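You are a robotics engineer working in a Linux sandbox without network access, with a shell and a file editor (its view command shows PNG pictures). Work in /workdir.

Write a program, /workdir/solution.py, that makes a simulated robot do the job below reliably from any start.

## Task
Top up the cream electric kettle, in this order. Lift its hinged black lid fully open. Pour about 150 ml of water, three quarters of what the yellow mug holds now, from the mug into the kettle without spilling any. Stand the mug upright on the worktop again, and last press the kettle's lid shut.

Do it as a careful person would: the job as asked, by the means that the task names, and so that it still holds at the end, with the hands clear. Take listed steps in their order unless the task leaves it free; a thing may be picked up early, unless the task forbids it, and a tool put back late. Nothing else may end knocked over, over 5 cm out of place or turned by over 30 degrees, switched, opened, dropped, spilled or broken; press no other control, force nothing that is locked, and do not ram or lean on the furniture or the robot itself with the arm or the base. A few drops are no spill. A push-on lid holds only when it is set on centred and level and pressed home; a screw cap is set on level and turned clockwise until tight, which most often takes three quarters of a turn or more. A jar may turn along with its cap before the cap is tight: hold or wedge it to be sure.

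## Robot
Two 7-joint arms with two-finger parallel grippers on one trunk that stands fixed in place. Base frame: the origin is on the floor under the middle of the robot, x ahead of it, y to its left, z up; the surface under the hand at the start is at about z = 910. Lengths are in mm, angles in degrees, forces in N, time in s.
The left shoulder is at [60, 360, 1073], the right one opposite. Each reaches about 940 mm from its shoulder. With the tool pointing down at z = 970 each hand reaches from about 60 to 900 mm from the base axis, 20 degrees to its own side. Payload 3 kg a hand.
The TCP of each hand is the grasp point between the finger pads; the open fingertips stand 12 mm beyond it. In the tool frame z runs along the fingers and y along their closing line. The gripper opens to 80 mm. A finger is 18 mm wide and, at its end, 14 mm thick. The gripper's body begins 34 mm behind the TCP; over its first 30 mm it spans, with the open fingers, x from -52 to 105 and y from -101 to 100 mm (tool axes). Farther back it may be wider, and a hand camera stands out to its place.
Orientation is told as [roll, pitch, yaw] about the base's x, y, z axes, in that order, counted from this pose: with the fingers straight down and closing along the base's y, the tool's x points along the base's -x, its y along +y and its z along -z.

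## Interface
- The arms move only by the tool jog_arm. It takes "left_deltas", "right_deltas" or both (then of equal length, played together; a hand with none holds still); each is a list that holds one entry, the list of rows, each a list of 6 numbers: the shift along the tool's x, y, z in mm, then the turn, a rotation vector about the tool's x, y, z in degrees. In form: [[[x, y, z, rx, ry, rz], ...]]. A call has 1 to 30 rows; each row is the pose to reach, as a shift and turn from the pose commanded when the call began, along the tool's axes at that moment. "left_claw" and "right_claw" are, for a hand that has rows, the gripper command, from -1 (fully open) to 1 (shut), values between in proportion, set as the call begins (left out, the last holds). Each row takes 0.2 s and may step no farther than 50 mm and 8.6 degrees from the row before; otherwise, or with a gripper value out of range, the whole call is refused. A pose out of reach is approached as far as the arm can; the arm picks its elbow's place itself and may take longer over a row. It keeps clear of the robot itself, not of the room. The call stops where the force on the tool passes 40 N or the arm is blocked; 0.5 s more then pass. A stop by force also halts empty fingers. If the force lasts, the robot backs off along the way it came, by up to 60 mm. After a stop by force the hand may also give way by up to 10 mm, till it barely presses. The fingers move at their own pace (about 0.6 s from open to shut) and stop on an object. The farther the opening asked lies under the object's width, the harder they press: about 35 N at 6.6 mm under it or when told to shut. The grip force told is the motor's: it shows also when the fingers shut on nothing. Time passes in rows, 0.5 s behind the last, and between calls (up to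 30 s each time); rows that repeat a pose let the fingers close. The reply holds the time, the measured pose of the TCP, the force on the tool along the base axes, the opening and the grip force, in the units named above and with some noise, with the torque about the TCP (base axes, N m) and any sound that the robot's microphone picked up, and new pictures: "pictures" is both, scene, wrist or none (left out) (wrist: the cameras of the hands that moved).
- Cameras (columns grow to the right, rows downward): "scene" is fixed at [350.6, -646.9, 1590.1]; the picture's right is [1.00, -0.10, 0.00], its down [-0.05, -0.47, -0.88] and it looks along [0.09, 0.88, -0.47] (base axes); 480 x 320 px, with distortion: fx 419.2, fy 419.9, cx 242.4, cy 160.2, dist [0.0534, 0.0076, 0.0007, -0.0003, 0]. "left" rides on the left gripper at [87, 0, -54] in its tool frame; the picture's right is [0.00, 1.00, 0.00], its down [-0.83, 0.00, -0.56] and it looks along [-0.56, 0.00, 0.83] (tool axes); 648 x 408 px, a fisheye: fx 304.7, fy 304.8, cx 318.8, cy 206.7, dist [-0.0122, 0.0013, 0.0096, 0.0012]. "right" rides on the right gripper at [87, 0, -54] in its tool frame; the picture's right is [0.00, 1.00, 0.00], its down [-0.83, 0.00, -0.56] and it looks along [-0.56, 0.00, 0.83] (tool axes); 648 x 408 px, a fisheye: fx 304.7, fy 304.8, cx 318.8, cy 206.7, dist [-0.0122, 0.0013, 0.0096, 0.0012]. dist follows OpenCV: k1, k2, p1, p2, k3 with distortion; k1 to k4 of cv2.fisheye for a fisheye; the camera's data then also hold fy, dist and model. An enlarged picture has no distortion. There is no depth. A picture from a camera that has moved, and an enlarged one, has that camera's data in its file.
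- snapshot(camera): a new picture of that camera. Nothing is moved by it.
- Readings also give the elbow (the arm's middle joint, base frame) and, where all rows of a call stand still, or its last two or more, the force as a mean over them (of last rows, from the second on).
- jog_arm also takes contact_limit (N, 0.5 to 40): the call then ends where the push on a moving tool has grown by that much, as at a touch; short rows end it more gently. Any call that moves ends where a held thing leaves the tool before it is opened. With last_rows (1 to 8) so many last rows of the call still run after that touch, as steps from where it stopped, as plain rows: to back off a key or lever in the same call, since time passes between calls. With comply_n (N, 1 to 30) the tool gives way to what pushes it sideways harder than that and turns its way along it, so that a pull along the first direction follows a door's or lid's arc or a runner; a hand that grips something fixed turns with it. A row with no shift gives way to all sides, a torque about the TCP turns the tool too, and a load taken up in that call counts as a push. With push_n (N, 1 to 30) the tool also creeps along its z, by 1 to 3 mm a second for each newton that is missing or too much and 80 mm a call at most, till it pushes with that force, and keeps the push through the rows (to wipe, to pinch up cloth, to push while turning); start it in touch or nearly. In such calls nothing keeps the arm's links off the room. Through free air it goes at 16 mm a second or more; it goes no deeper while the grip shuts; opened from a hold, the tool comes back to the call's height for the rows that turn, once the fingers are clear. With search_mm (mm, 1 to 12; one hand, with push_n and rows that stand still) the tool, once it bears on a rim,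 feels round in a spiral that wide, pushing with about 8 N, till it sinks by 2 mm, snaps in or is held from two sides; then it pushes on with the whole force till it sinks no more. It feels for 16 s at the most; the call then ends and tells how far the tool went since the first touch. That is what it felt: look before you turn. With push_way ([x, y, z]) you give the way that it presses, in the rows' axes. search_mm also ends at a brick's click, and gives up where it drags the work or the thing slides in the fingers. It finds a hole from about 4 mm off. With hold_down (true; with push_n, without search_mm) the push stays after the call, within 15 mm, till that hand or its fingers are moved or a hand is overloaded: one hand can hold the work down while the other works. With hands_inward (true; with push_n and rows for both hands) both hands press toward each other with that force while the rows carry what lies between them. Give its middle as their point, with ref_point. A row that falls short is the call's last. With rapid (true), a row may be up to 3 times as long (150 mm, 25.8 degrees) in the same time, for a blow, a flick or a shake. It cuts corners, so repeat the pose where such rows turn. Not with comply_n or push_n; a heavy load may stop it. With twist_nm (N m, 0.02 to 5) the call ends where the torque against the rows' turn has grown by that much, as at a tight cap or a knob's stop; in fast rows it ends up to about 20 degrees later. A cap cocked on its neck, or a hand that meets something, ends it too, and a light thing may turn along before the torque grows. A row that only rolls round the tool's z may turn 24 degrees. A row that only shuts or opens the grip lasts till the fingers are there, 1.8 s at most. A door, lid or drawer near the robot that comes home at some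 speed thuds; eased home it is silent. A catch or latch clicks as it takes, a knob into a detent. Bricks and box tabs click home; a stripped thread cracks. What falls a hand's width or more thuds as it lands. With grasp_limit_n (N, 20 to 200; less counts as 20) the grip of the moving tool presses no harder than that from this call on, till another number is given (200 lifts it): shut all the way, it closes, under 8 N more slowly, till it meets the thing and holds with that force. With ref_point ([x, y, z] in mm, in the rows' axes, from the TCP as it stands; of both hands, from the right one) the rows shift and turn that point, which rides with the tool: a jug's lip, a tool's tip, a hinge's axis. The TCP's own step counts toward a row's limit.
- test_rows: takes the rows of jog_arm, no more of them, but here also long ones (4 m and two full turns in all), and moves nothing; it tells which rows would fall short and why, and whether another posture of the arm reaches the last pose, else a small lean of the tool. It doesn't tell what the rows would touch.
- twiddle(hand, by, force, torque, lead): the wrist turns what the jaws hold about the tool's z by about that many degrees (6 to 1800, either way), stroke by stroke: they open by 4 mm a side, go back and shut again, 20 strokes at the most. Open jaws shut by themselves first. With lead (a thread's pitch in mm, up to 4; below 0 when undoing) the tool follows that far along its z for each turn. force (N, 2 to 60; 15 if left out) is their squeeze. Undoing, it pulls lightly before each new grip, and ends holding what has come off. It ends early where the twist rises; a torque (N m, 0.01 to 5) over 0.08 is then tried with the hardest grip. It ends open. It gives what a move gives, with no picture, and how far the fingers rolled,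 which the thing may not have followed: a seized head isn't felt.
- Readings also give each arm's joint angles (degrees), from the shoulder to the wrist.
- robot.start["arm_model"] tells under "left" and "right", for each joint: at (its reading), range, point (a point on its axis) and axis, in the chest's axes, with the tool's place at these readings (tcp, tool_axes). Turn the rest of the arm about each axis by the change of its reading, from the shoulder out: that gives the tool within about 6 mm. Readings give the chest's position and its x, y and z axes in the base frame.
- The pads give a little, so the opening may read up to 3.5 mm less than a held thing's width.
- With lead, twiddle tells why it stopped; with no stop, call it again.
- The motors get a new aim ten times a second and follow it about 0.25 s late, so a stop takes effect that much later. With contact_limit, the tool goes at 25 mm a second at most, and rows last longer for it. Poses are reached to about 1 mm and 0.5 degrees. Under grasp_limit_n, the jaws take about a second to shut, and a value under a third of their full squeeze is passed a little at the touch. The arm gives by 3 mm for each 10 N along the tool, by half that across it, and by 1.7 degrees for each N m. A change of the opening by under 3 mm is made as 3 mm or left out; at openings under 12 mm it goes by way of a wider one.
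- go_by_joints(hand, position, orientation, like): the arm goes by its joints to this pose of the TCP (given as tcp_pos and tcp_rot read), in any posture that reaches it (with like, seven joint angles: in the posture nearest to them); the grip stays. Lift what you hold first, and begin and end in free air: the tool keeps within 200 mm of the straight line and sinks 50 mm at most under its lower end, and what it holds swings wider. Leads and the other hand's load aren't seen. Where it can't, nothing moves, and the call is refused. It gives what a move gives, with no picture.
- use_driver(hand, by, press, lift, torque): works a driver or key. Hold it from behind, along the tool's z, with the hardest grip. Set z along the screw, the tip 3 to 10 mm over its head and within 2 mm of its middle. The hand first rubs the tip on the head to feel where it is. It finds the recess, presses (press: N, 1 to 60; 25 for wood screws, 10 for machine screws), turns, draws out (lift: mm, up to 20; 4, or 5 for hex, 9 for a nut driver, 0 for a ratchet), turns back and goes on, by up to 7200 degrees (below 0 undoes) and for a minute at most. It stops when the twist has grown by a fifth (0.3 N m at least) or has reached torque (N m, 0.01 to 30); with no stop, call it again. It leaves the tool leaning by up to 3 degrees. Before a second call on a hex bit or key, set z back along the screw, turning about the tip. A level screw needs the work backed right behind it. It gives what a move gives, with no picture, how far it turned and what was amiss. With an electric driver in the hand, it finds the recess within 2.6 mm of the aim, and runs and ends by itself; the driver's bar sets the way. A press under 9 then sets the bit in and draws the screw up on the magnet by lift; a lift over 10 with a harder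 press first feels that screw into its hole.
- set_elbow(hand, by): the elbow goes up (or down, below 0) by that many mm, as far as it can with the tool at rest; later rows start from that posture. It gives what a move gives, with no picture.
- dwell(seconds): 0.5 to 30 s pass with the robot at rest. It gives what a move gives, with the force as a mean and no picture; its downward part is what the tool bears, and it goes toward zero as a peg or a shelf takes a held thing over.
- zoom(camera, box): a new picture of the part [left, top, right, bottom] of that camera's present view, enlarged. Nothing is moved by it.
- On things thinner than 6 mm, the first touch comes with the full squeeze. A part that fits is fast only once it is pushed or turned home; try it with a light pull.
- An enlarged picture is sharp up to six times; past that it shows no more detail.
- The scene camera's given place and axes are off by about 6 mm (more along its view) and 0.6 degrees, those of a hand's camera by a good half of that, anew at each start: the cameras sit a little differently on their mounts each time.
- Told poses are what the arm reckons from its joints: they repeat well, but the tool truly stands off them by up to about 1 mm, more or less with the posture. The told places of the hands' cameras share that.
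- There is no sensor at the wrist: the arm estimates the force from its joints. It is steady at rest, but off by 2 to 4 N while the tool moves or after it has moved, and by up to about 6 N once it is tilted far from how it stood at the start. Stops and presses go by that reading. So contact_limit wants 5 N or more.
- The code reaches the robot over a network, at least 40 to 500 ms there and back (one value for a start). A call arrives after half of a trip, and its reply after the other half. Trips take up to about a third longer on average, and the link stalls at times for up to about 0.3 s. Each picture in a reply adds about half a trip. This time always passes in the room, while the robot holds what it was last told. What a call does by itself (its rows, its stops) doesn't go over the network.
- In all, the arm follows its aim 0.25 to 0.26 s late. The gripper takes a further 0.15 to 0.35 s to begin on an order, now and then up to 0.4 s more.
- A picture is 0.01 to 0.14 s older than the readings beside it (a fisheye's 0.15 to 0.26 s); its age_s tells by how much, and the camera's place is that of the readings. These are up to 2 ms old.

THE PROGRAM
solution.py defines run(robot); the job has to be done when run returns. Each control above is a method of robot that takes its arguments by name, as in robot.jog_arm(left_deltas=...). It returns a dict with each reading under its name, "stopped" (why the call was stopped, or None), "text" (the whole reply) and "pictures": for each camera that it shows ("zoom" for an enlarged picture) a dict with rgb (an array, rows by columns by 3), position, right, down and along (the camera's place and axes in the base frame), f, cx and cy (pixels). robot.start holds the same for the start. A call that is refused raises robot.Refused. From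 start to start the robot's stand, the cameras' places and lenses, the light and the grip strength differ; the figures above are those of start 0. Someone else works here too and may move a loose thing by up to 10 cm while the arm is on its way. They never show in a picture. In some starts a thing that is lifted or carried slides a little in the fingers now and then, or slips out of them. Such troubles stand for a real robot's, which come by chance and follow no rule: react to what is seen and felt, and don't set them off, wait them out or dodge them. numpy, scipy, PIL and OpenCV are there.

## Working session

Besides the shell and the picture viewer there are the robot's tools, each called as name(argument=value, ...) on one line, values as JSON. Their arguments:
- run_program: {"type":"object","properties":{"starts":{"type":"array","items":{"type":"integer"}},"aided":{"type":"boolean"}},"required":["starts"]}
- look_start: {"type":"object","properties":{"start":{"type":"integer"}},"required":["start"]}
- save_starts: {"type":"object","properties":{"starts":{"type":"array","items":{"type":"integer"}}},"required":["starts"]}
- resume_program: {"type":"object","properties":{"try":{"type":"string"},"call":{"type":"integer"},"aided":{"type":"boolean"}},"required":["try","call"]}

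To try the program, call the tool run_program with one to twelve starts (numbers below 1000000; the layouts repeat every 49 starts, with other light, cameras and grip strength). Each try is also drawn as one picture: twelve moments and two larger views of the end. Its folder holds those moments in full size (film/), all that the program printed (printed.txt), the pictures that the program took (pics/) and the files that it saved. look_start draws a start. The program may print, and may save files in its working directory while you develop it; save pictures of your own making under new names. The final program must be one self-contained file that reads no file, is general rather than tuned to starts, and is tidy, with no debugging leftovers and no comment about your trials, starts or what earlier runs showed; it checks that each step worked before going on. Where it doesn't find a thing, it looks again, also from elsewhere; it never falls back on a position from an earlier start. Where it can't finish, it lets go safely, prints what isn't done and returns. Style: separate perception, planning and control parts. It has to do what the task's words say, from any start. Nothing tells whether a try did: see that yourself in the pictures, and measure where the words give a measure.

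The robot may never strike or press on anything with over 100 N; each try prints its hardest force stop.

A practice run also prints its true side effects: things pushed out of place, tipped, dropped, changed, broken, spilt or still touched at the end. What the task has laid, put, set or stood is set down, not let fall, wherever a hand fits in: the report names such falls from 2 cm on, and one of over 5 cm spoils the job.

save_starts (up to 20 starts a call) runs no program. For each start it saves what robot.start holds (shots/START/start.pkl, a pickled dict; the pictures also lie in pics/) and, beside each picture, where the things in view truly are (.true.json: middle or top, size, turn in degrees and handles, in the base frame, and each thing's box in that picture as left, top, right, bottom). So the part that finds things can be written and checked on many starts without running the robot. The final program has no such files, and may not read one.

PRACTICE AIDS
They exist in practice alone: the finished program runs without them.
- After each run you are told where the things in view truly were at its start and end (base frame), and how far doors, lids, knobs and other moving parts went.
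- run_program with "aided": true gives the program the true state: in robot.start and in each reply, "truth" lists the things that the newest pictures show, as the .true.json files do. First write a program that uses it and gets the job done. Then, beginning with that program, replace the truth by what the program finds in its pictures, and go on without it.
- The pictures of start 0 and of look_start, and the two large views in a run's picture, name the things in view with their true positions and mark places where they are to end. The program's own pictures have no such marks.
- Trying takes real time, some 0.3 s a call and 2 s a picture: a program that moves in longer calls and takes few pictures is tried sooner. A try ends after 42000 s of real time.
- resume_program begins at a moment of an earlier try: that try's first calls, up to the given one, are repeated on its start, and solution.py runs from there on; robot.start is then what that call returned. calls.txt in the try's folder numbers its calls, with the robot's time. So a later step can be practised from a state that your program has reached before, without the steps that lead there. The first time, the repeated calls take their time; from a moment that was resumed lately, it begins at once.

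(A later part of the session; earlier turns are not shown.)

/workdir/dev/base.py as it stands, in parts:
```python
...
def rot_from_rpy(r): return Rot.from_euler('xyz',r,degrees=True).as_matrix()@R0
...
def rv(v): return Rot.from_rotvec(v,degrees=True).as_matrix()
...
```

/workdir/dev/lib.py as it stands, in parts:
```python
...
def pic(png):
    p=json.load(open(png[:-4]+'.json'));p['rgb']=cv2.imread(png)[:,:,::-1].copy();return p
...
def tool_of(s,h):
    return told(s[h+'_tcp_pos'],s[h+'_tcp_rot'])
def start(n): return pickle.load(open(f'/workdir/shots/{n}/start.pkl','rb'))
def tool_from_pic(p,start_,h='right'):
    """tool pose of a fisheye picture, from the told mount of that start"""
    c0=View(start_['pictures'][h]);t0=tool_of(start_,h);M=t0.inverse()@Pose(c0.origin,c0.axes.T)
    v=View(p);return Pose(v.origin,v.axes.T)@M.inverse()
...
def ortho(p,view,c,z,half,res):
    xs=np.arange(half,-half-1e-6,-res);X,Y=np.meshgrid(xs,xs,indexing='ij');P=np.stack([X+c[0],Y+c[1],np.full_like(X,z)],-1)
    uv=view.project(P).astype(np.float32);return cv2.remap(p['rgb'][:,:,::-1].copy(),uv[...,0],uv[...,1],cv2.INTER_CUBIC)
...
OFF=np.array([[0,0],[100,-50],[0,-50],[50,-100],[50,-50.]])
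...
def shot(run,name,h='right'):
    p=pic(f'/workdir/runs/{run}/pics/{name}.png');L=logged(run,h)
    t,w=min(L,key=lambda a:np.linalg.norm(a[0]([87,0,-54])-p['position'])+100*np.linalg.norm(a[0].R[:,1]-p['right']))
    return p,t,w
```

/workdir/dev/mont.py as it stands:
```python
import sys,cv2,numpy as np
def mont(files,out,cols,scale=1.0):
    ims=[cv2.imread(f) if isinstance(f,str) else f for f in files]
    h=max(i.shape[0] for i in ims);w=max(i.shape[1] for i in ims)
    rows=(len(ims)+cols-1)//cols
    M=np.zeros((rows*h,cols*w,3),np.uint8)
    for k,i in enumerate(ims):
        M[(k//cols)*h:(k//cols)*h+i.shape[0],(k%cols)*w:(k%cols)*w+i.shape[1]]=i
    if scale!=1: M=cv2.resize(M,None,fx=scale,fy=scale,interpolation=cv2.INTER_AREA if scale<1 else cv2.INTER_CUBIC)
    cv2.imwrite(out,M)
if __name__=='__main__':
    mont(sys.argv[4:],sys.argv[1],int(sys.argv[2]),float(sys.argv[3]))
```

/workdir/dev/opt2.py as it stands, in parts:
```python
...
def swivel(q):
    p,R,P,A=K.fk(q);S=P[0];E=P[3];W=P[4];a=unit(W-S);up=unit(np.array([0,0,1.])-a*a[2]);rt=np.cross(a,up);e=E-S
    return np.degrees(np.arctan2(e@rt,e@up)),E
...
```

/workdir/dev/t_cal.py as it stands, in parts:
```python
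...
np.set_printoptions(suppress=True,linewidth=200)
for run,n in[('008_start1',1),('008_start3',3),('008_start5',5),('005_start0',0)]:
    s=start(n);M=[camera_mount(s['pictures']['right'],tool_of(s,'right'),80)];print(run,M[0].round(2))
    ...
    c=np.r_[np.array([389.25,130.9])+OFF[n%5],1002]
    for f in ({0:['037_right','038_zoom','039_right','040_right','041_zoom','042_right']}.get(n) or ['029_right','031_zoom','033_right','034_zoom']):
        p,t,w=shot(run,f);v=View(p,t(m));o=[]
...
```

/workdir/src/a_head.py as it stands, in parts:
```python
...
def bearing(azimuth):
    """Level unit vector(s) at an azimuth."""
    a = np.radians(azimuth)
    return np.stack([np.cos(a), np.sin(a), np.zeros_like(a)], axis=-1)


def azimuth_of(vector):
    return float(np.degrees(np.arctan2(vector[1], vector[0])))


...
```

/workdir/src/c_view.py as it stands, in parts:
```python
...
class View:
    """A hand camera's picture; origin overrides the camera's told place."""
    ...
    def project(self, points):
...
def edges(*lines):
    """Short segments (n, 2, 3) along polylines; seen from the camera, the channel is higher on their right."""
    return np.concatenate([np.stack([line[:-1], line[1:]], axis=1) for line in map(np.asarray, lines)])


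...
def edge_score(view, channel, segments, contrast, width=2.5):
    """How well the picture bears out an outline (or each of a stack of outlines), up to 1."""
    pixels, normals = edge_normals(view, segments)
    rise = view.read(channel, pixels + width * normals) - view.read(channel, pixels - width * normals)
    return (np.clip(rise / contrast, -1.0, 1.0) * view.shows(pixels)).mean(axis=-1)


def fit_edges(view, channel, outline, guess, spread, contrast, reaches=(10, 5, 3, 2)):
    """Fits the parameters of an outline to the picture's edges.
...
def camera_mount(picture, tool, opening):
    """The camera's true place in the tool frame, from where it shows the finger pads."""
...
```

View /workdir/dev/m1.png

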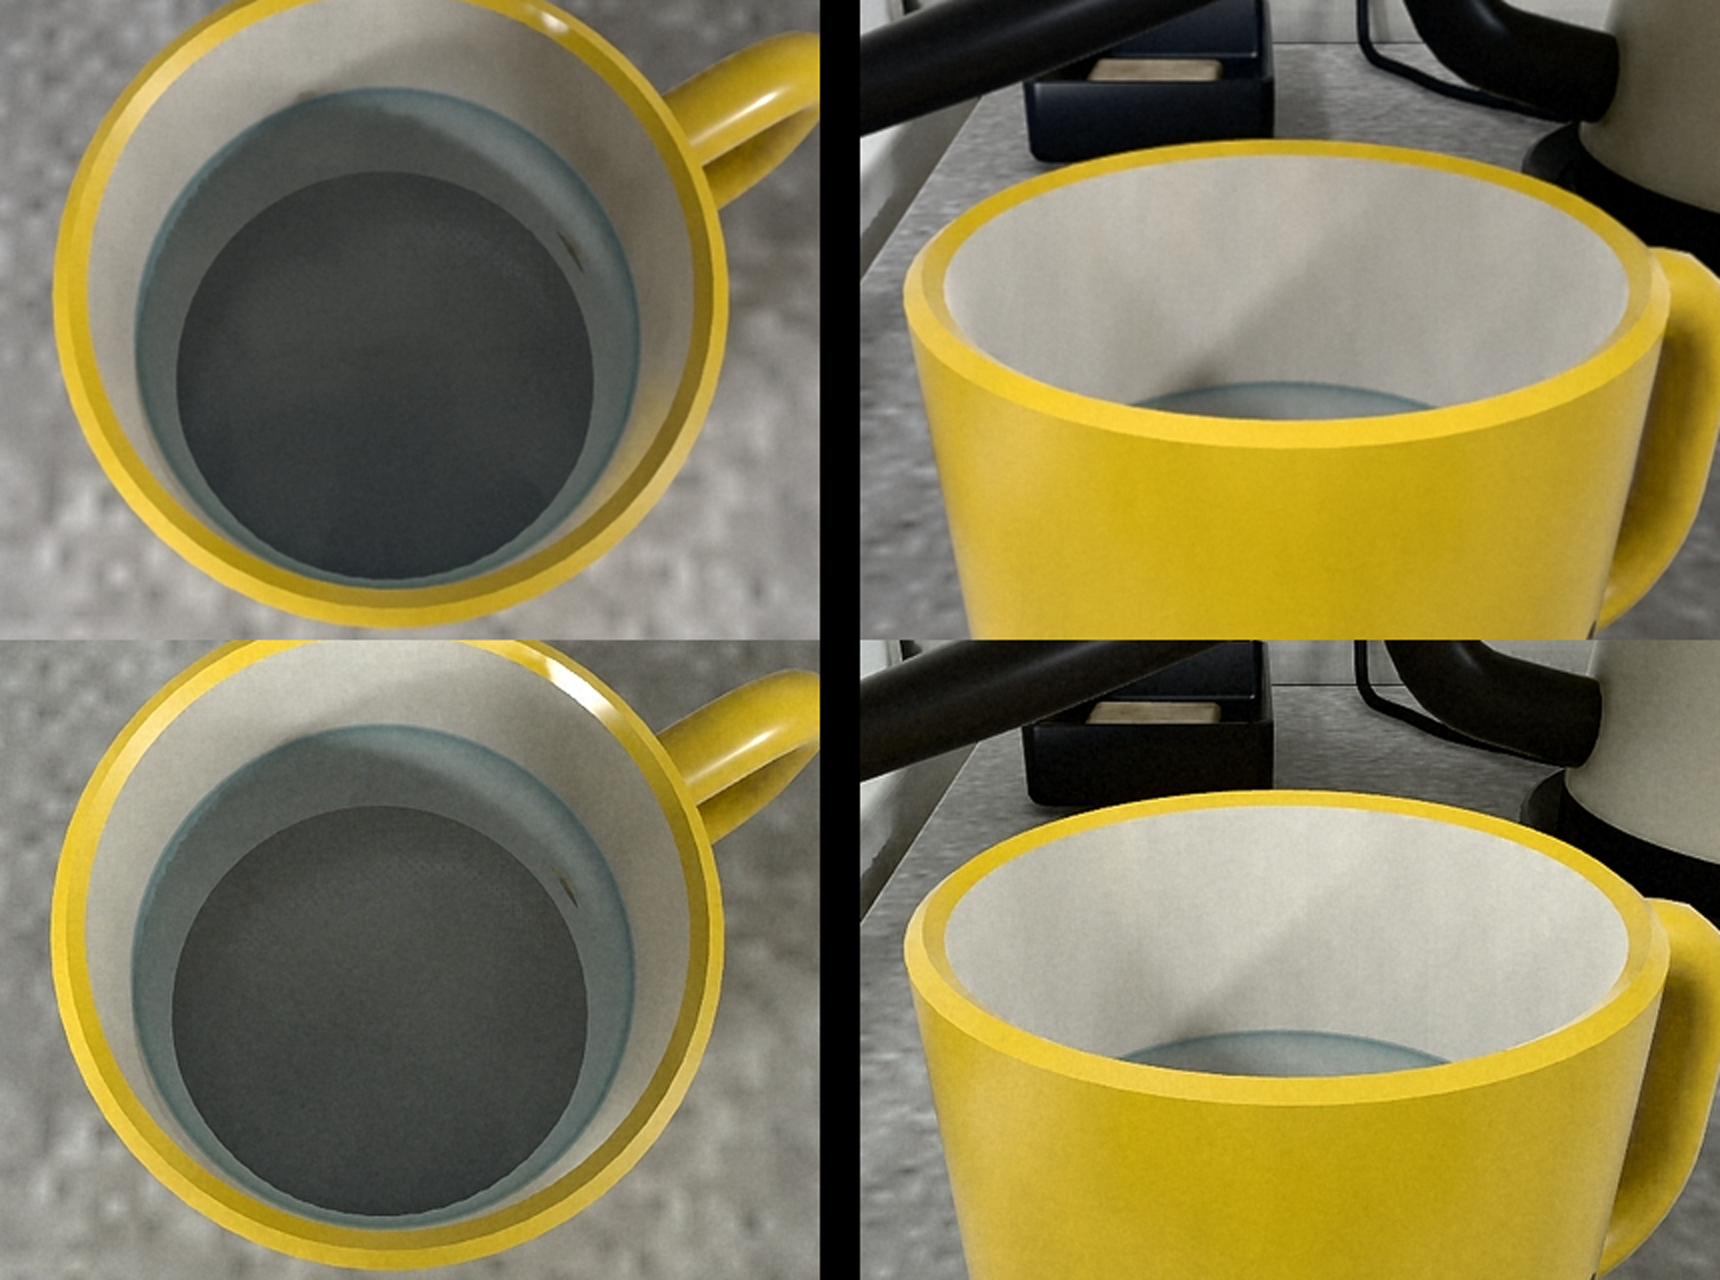

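```bash
cd /workdir/dev; cat > t_rim.py <<'E'
from lib import *
from scipy.signal import find_peaks
np.set_printoptions(suppress=True,linewidth=200)
def mount(run,n):
    s=start(n);return camera_mount(s['pictures']['right'],tool_of(s,'right'),80)
ims=[]
for run,n,fs in[('008_start1',1,['031_zoom','034_zoom','033_right']),('008_start3',3,['031_zoom','034_zoom','033_right']),('008_start5',5,['031_zoom','034_zoom','033_right']),('005_start0',0,['038_zoom','041_zoom','040_right'])]:
    m=mount(run,n);c=np.r_[np.array([390,130.])+OFF[n%5],1002.5]
    p,t,w=shot(run,fs[0]);v=View(p,t(m))
    xi,sh=fit_edges(v,v.yellow,lambda q:edges(c+[*q[:2],0]+arc(q[2],0)),[0,0,36],(5,5,5),0.3,(8,4,2,2));c[:2]+=xi[:2]
    zs=np.arange(905,1000,.25);S=[]
    for z in zs:
        S.append(edge_score(v,v.log_light,edges(np.r_[c[:2],z]+arc(36.3,0,-100,100)),.5,2))
    S=np.array(S);k=find_peaks(S,height=.1)[0];print(run,'water',[(zs[i],round(float(S[i]),2)) for i in k])
    for z0 in [zs[i] for i in k]:
        x,sh=fit_edges(v,v.log_light,lambda q:edges(np.r_[c[:2],q[0]]+arc(q[1],0,-140,140)),[z0,36.3],(20,5),0.2,(8,4,2,2));print('    free r',x.round(2),sh)
    p,t,w=shot(run,fs[1]);v=View(p,t(m))
    zs=np.arange(940,1000,.25);S=np.array([edge_score(v,v.log_light,edges(np.r_[c[:2],z]+arc(36.3,0,-20,20,1)),.5,2) for z in zs]);k=find_peaks(S,height=.2)[0];print('    side view',[(zs[i],round(float(S[i]),2)) for i in k])
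    p,t,w=shot(run,fs[2]);v=View(p,t(m));d=v.origin[:2]-c[:2];a0=azimuth_of(d);al=np.degrees(np.arccos(40/np.linalg.norm(d)))
    o=[]
    for z in (990,975,960,945):
        def sil(q):
            L=[np.linspace(np.r_[c[:2],z+7],np.r_[c[:2],z-7],8)+q[0]*bearing(a0-al),np.linspace(np.r_[c[:2],z-7],np.r_[c[:2],z+7],8)+q[0]*bearing(a0+al)]
            return edges(*L)[:,::-1]
        x,sh=fit_edges(v,v.yellow,sil,[40],(5,),0.3,(5,3,2));o.append((z,round(float(x[0]),2),round(float(sh),2)))
    print('    outer',o)
    K=np.r_[np.array([620,-38.])+OFF[n%5],1122]
    if n:
        p,t,w=shot(run,'010_zoom');v=View(p,t(m));im=ortho(p,v,K,1124,100,.33);ims.append((255*(im/255.)**.55).astype(np.uint8))
        p,t,w=shot(run,'027_right');v=View(p,t(m));im=ortho(p,v,K,1122,100,.33);ims.append((255*(im/255.)**.55).astype(np.uint8))
for im in ims:
    for k in range(-100,101,20):
        u=int(round(303+k/.33));cv2.line(im,(u,0),(u,8),(0,0,255));cv2.line(im,(0,u),(8,u),(0,0,255))
    cv2.circle(im,(303,303),int(60/.33),(0,0,255),1);cv2.drawMarker(im,(303,303),(0,0,255))
mont(ims[0::2]+ims[1::2],'m1.png',3)
E
python3 t_rim.py
```

```text
008_start1 water [(np.float64(921.25), 0.37), (np.float64(965.75), 0.48)]
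    free r [931.67  33.78] 0.9
    free r [969.23  35.3 ] 1.0
    side view [(np.float64(958.25), 0.26), (np.float64(969.5), 0.48)]
    outer [(990, 40.0, 0.0), (975, 40.0, 0.0), (960, 40.24, 0.0), (945, 40.0, 0.0)]
008_start3 water [(np.float64(922.0), 0.38), (np.float64(966.5), 0.51)]
    free r [932.58  33.78] 0.9
    free r [969.77  35.33] 1.0
    side view [(np.float64(956.75), 0.31), (np.float64(969.5), 0.54)]
    outer [(990, 40.0, 0.0), (975, 40.0, 0.0), (960, 41.08, 0.0), (945, 40.0, 0.0)]
008_start5 water [(np.float64(921.25), 0.4), (np.float64(966.0), 0.55)]
    free r [932.05  33.58] 0.8285714285714286
    free r [969.35  35.29] 1.0
    side view [(np.float64(958.5), 0.28), (np.float64(969.5), 0.61)]
    outer [(990, 39.87, 0.5), (975, 40.0, 0.0), (960, 39.26, 0.71), (945, 40.0, 0.0)]
005_start0 water [(np.float64(920.75), 0.31), (np.float64(964.75), 0.31)]
    free r [933.83  33.14] 0.7
    free r [969.45  35.13] 0.8714285714285714
    side view [(np.float64(956.5), 0.23)]
    outer [(990, 39.6, 1.0), (975, 39.32, 1.0), (960, 39.02, 0.93), (945, 38.92, 0.79)]
```

View /workdir/dev/m1.png

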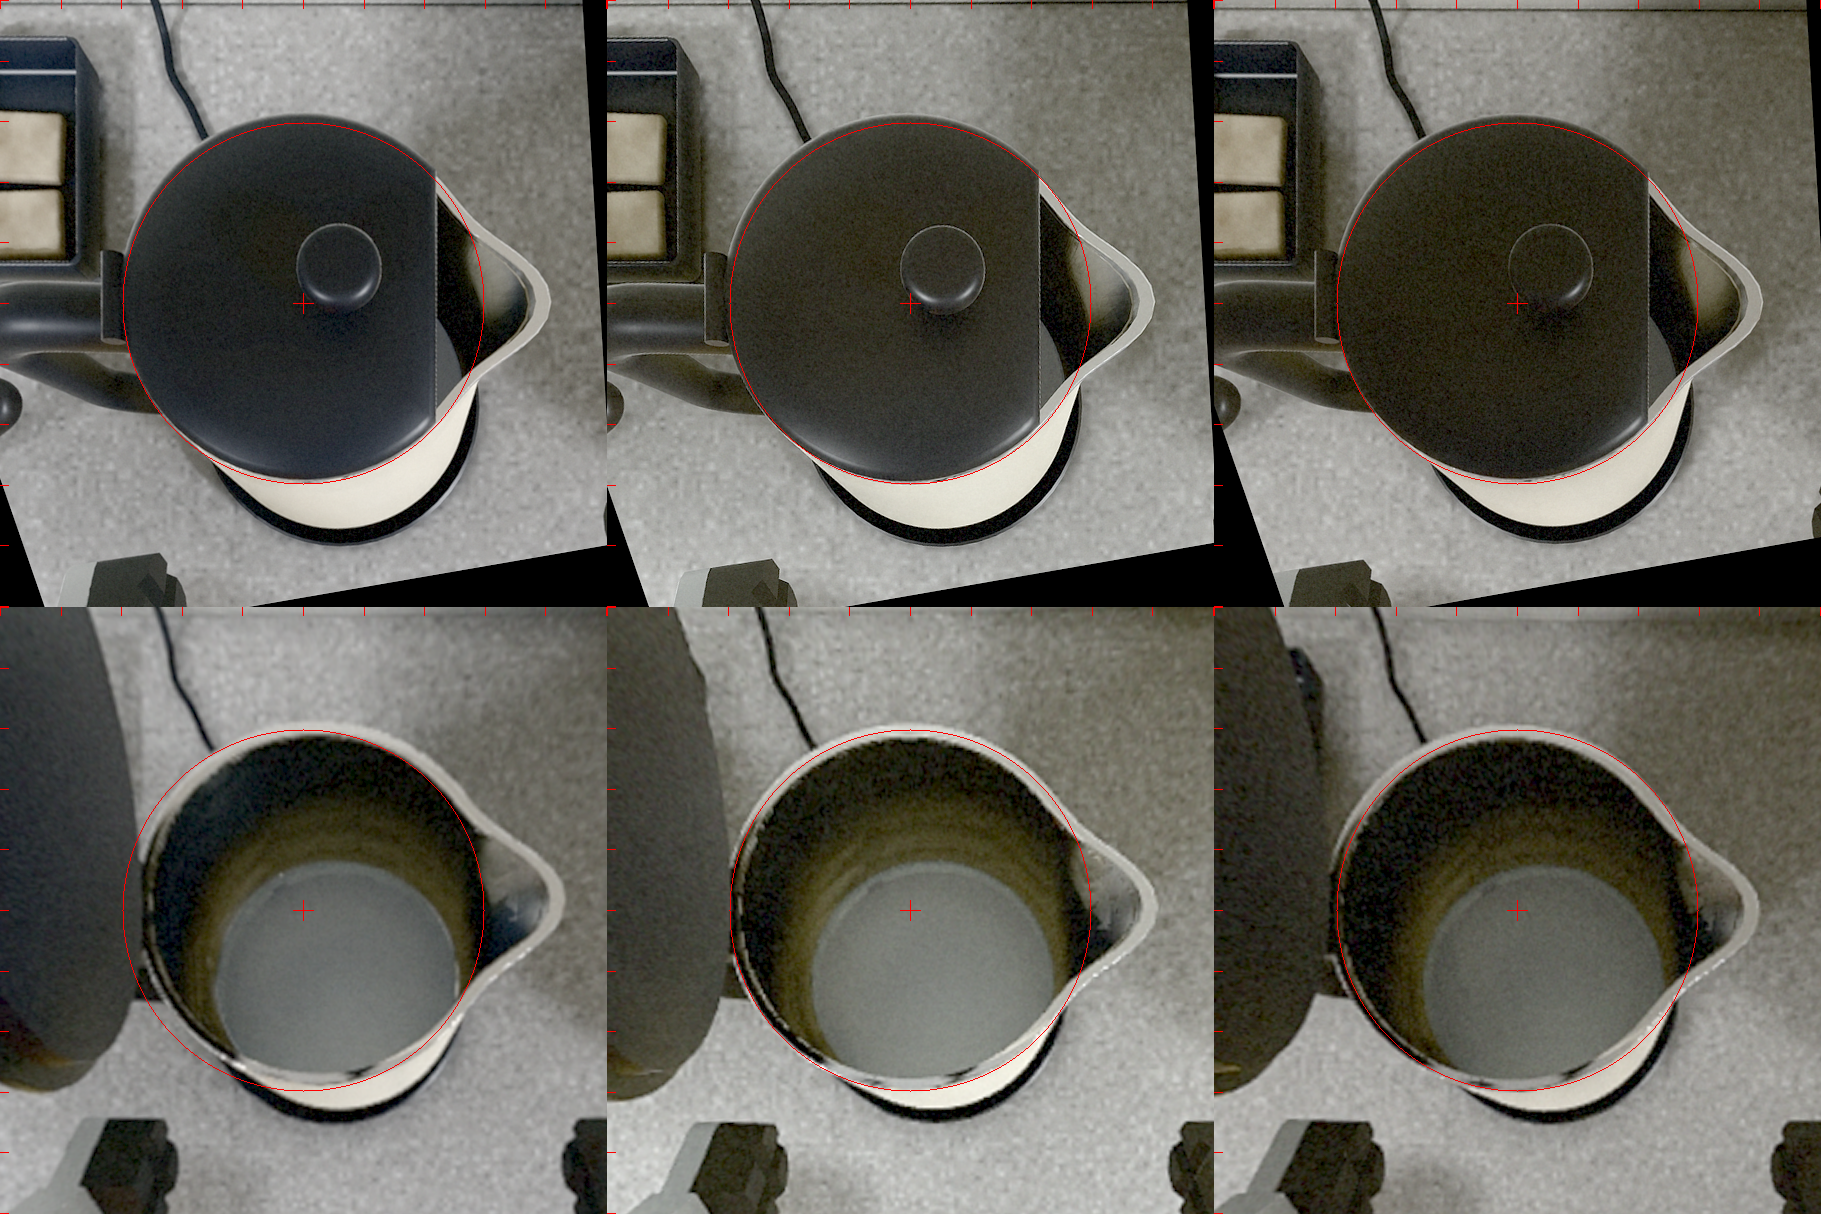

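```bash
cd /workdir/dev; cat > t_k.py <<'E'
from lib import *
np.set_printoptions(suppress=True,linewidth=200)
def mount(run,n):
    s=start(n);return camera_mount(s['pictures']['right'],tool_of(s,'right'),80)
ims=[]
for run,n in[('008_start1',1),('008_start3',3),('008_start5',5)]:
    m=mount(run,n);K=np.r_[np.array([620,-38.])+OFF[n%5],1122]
    for f in('008_right','010_zoom','011_right'):
        p,t,w=shot(run,f);v=View(p,t(m))
        x,sh=fit_edges(v,v.log_light,lambda q:edges(K+q+arc(60,5,-42,222)),[0,0,0],(5,5,5),.5,(10,5,3,2));print(run,f,'lid',x.round(2),round(sh,2))
    p,t,w=shot(run,'027_right');v=View(p,t(m))
    x,sh=fit_edges(v,v.log_light,lambda q:edges(K+[*q[:2],0]+arc(q[2],0,-40,50),K+[*q[:2],0]+arc(q[2],0,130,220)),[0,0,56],(5,5,5),.5,(14,5,3,2));print('   open',x.round(2),sh)
    o=[]
    for ph in (0,5,10,15,20,25,30,35,40,50,60):
        rr=[]
        for sg in(1,-1):
            r=np.arange(50,85,.1);P=K+[*x[:2],0]+r[:,None]*bearing(-90+sg*ph);g=gaussian_filter1d(v.at(v.light,P),5,order=1);rr.append(round(float(r[g.argmax()]),1))
        o.append((ph,*rr))
    print('   ',o)
    for f in ('029_right',):
        p,t,w=shot(run,f);v=View(p,t(m))
        ys=np.arange(170,-100,-.45);zs=np.arange(120,-150,-.45);Y,Z=np.meshgrid(ys,zs);P=K+np.stack([0*Y,Y,Z],-1);uv=v.project(P).astype(np.float32)
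        im=cv2.remap(p['rgb'][:,:,::-1].copy(),uv[...,0],uv[...,1],cv2.INTER_CUBIC);im=(255*(im/255.)**.55).astype(np.uint8)
        for k in range(-100,171,20): cv2.line(im,(int((170-k)/.45),0),(int((170-k)/.45),600),(0,0,255) if k==0 else (255,150,0),1)
        for k in range(-140,121,20): cv2.line(im,(0,int((120-k)/.45)),(600,int((120-k)/.45)),(0,0,255) if k==0 else (255,150,0),1)
        ims.append(im)
mont(ims,'m1.png',3)
E
python3 t_k.py
```

```text
008_start1 008_right lid [ 6.59  1.87 -1.95] 0.85
008_start1 010_zoom lid [ 1.91 -0.22 -2.56] 0.89
008_start1 011_right lid [ 2.7   0.48 -4.91] 0.8
   open [-0.2  -5.48 57.48] 0.8863636363636364
    [(0, 73.7, 73.7), (5, 75.6, 71.5), (10, 73.5, 66.3), (15, 69.4, 61.1), (20, 65.0, 57.6), (25, 60.2, 55.7), (30, 58.1, 54.8), (35, 57.2, 54.2), (40, 57.1, 56.7), (50, 57.2, 54.0), (60, 57.8, 53.4)]
008_start3 008_right lid [ 4.16  1.66 -0.  ] 0.89
008_start3 010_zoom lid [ 1.38  1.08 -2.44] 0.89
008_start3 011_right lid [ 2.4   1.23 -1.2 ] 0.8
   open [ 0.63  0.45 56.08] 0.8636363636363636
    [(0, 76.9, 76.9), (5, 75.8, 74.1), (10, 71.9, 70.3), (15, 67.1, 65.1), (20, 61.8, 61.1), (25, 58.8, 58.2), (30, 57.5, 57.1), (35, 56.5, 56.6), (40, 56.4, 56.3), (50, 56.3, 67.6), (60, 56.5, 70.3)]
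008_start5 008_right lid [ 3.1   0.26 -4.98] 0.92
008_start5 010_zoom lid [ 2.24  0.41 -3.58] 0.88
008_start5 011_right lid [ 1.78  0.76 -3.29] 0.8
   open [-1.62  2.08 57.82] 0.9090909090909091
    [(0, 76.7, 76.7), (5, 76.4, 73.6), (10, 72.8, 68.8), (15, 67.7, 63.7), (20, 61.2, 59.8), (25, 60.1, 57.4), (30, 58.4, 56.1), (35, 57.8, 58.7), (40, 57.4, 58.1), (50, 57.7, 69.2), (60, 58.1, 71.4)]
```

View /workdir/dev/m1.png

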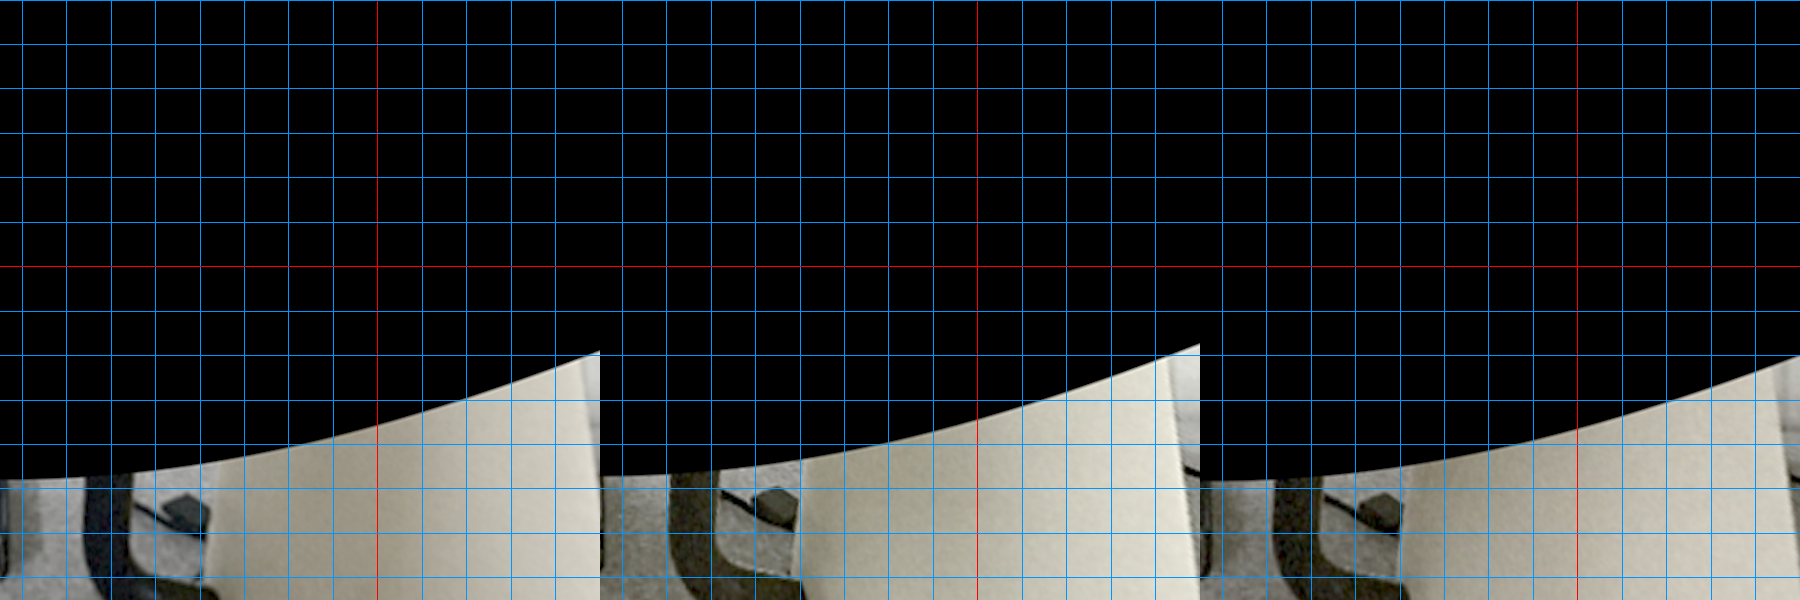

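```bash
cd /workdir/dev; cat > t_k.py <<'E'
from lib import *
np.set_printoptions(suppress=True,linewidth=200)
ims=[]
for n in (13,16,7):
    s=start(n);h='left';t=tool_of(s,h);p=s['pictures'][h];v=View(p,t(camera_mount(p,t,80)));K=np.r_[np.array([620,-38.])+OFF[n%5],1122];print(v.origin-K)
    ys=np.arange(170,-100,-.45);zs=np.arange(60,-210,-.45);Y,Z=np.meshgrid(ys,zs);P=K+np.stack([0*Y,Y,Z],-1);uv=v.project(P).astype(np.float32)
    im=cv2.remap(p['rgb'][:,:,::-1].copy(),uv[...,0],uv[...,1],cv2.INTER_CUBIC);im=(255*(im/255.)**.55).astype(np.uint8)
    for k in range(-100,171,20): cv2.line(im,(int((170-k)/.45),0),(int((170-k)/.45),600),(0,0,255) if k==0 else (255,150,0),1)
    for k in range(-200,61,20): cv2.line(im,(0,int((60-k)/.45)),(600,int((60-k)/.45)),(0,0,255) if k==0 else (255,150,0),1)
    ims.append(im)
for f in ['004_start0/pics/027_zoom','004_start0/pics/030_zoom','007_start0/pics/079_zoom']:
    p=pic('../runs/'+f+'.png');v=View(p);K=np.array([620,-38,1122.]);print(v.origin-K)
    P=K+np.stack([0*Y,Y,Z],-1);uv=v.project(P).astype(np.float32);ims.append(cv2.resize(p['rgb'][:,:,::-1],(600,600)))
mont(ims,'m1.png',3)
E
python3 t_k.py
```

```text
[-426.48096576  193.7866458   374.32540933]
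[-480.64209524  166.27219758  352.82199127]
[-400.53992233  225.20349973  392.34405922]
[-100.9  468.9   94.6]
[-269.4 -608.9  468.1]
[-176.8  393.4   25.8]
```

View /workdir/dev/m1.png

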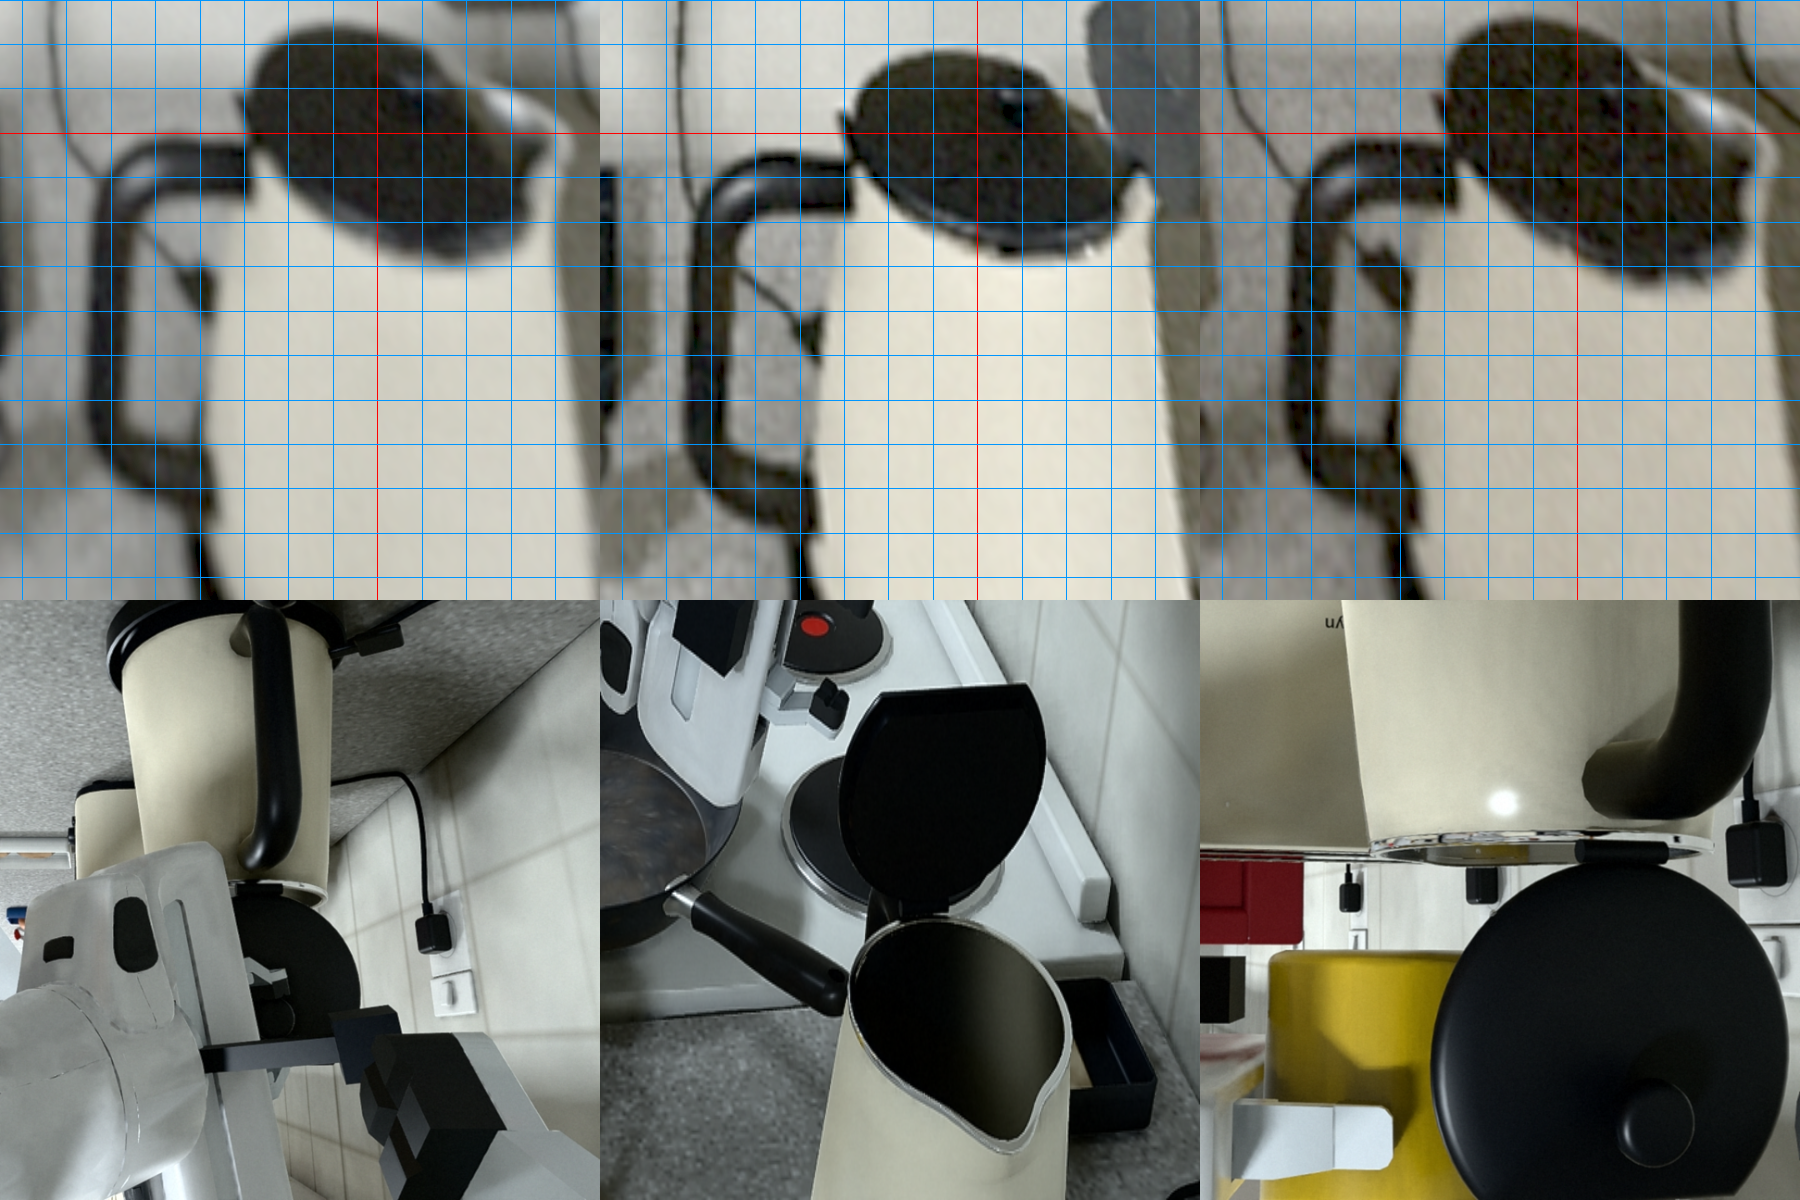

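```bash
cd /workdir/dev; cat > t_ik.py <<'E'
from opt2 import *
import re
np.set_printoptions(suppress=True,linewidth=200)
def track(K,q,p,R,g=0,w=None):
    p0,R0_,_,_=K.fk(q);d=Rot.from_matrix(R0_.T@R).as_rotvec(degrees=True);n=int(max(2,np.linalg.norm(p-p0)/8,np.linalg.norm(d)/2));q=np.array(q,float)
    for k in range(1,n+1):
        pt=p0+(p-p0)*k/n;Rt=R0_@rv(d*k/n)
        for it in range(3):
            pp,RR,P,A=K.fk(q);e=np.r_[(pt-pp)/300,Rot.from_matrix(Rt@RR.T).as_rotvec()]
            J=np.r_[np.cross(A,pp-P).T/300,A.T];Ji=J.T@np.linalg.inv(J@J.T+1e-4*np.eye(6));q+=np.degrees(Ji@e)
    return q
if __name__=='__main__':
  for s in (3,5):
    L=[]
    for l in open(f'../runs/008_start{s}/printed.txt'):
        m=re.search(r'right p=(\[.*?\]) r=(\[.*?\]).*q=(\[.*?\])',l)
        if m:L.append([np.array(eval(x)) for x in m.groups()])
    for a,b in zip(L,L[1:]):
        if np.abs(a[2]-b[2]).max()<8: continue
        q=track(K,a[2],b[0],rot_from_rpy(b[1]));print(b[2].round(),(q-b[2]).round(),'sw',round(swivel(b[2])[0]),round(swivel(q)[0]))
E
python3 t_ik.py
```

```text
[  50.  -41.  -20.  119.  -13.  100. -147.] [ 1. -0. -0. -0. -0.  0.  0.] sw 27 28
[  43.  -21.  -23.  135.  -47.   20. -134.] [ 1. -0. -1. -0. -1.  0.  0.] sw 10 10
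[  42.   -1.  -27.  126.  -43.    6. -134.] [ 0.  0. -0. -0. -0.  0.  0.] sw 0 0
[  58.   15.  -19.  100.  -79.   73. -159.] [-2. -0.  2. -0. -0.  0.  0.] sw -5 -5
[  60.  -23.  -18.  130.  -60.   48. -102.] [-0.  0.  0. -0.  0. -0. -0.] sw 9 9
[  58.  -19.  -33.  130.  -53.   32. -120.] [ 1. -0. -1. -0. -0.  0.  0.] sw 12 12
[ 58. -27. -16. 136. -67.  43. -99.] [-1.  0.  1.  0.  0. -0. -0.] sw 10 9
[ 61. -14.  -1. 142. -74.  47. -68.] [ 2. -0. -2. -0. -0.  0.  0.] sw 0 1
[ 63.  -3.  10. 148. -98.  72. -35.] [ 1. -0. -1. -0. -0.  0.  0.] sw 0 0
[  64.   11.   10.  145. -105.   85.  -23.] [ 0. -0. -0.  0. -0.  0. -0.] sw 2 2
[  62.   -8.   11.  147. -102.   78.  -39.] [ 1.  0. -1. -0. -0.  0. -0.] sw -1 -1
[  55.  -33.  -10.  150. -117.   55.  -56.] [-4.  0.  3. -0.  0. -1.  1.] sw 6 4
[ 112.  -62.  -53.  155. -136.   92.  -79.] [-57.  30.  44.  -5.  19. -37.  23.] sw 57 6
[ 106.  -64.  -71.  144. -153.   72.  -79.] [ 0. -0.  0.  0. -0.  0. -0.] sw 66 66
[ 104.  -54.  -77.  125. -103.   28. -140.] [ 1. -5.  1.  0. -2.  4. -1.] sw 58 63
[ 116.  -39.  -76.  112.  -68.   66. -177.] [ 0. -0.  0. -0. -0.  0.  0.] sw 45 45
[ 104.  -52.  -78.  125. -109.   25. -132.] [ 0. -1.  0.  0. -0.  1. -1.] sw 56 57
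[ 104.  -61.  -70.  144. -152.   70.  -76.] [-1.  2.  1. -0.  1. -1.  2.] sw 62 59
[ 109.  -59.  -51.  155. -134.   89.  -77.] [-0. -0. -0. -0. -0. -0. -0.] sw 53 53
[  52.  -33.   -7.  150. -117.   54.  -55.] [ 57. -27. -44.   4. -17.  36. -22.] sw 5 53
[  59.  -22.  -18.  130.  -59.   47. -102.] [ 1. -0. -1. -0. -0.  0.  0.] sw 8 9
[  60.   13.  -12.  100.  -77.   82. -160.] [ 2.  0. -2.  0.  0. -0. -0.] sw -3 -4
[  54.   14.  -15.  100.  -79.   74. -159.] [ 0.  0. -0. -0.  0. -0. -0.] sw -4 -4
[  40.   -2.  -22.  123.  -49.   16. -134.] [ 1.  0. -1. -0. -0.  0. -0.] sw 1 1
[  39.  -21.  -20.  136.  -43.   17. -136.] [ 1.  0. -1. -0. -0.  0.  0.] sw 8 8
[  46.  -31.  -10.  115.   -5.   96. -142.] [ 0. -0. -0.  0. -0. -0.  0.] sw 9 10
[  34.  -19.   -2.  134.  -46.   24. -123.] [ 0.  0. -0. -0. -0.  0.  0.] sw 1 1
[  29.   -2.   -2.  124.  -56.   15. -114.] [ 0. -0. -0. -0.  0. -0. -0.] sw 0 0
[  46.   22.    7.   89.  -80.   89. -160.] [ 1. -0. -1. -0.  0. -0. -0.] sw 3 2
[ 43. -15.   9. 123. -51.  52. -98.] [ 1.  0. -1. -0. -0.  0.  0.] sw -3 -2
[  39.  -15.   -3.  129.  -46.   36. -114.] [ 0. -0. -0. -0. -0.  0.  0.] sw 1 1
[ 44. -19.   9. 129. -58.  47. -94.] [-2. -0.  2.  0.  1. -1. -0.] sw -4 -4
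[ 48.  -2.  24. 128. -68.  57. -66.] [ 1.  0. -1.  0. -0. -0. -0.] sw -1 -1
[ 56.  11.  28. 132. -92.  82. -39.] [ 0. -0. -0. -0.  0. -0. -0.] sw 5 5
[  59.   23.   25.  130. -101.   95.  -30.] [-0.  0. -0. -0. -0.  0.  0.] sw 10 10
[ 57.   6.  27. 132. -96.  88. -43.] [ 0. -0. -0. -0. -0. -0.  0.] sw 3 3
[  49.  -24.   12.  143. -103.   61.  -56.] [-1. -0.  1. -0.  0. -0.  0.] sw -5 -6
[-17. -57.  58. 143. -77.  16. -56.] [ 66.  34. -46.  -0. -26.  45.   0.] sw -57 -5
[ -41.  -41.   66.  132. -124.   18.  -16.] [ 0.  1. -0.  0. -0.  0. -0.] sw -43 -42
[ -52.   -6.   71.  110. -138.  -13.  -58.] [ -4.   1.   8.  -3. -21.  -0.  22.] sw -7 -6
[  53.   -3.  -20.  114.  -30.   46. -187.] [-161.  -46.  117.  -52. -107. -118.  139.] sw 1 -60
[ 100.  -23.  -72.  125. -109.   13. -106.] [-67.  19.  59.  -8. -16. -18.  31.] sw 25 1
[ 101.  -29.  -56.  141. -132.   67.  -56.] [-2.  1.  1. -0.  1. -1.  1.] sw 26 25
[ 107.  -31.  -38.  144. -114.   84.  -62.] [ 0. -0. -0. -0.  0.  0. -0.] sw 22 22
[  83.  -24.  -18.  144. -109.   73.  -59.] [ 24.  -6. -20.   1.  -5.  11.  -4.] sw 9 22
[ 87. -17. -30. 122. -62.  61. -92.] [ 2. -0. -2. -0. -1.  1.  0.] sw 10 11
[  84.   25.  -33.   87.  -64.   85. -164.] [-0. -0.  0. -0. -0.  0. -0.] sw -14 -14
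[  68.   -2.  -37.  120.  -57.   27. -120.] [ 3. -0. -2. -0. -0.  0.  0.] sw 1 1
[  66.  -22.  -30.  132.  -61.   32. -113.] [ 1. -0. -1. -0. -1.  0.  0.] sw 13 14
```

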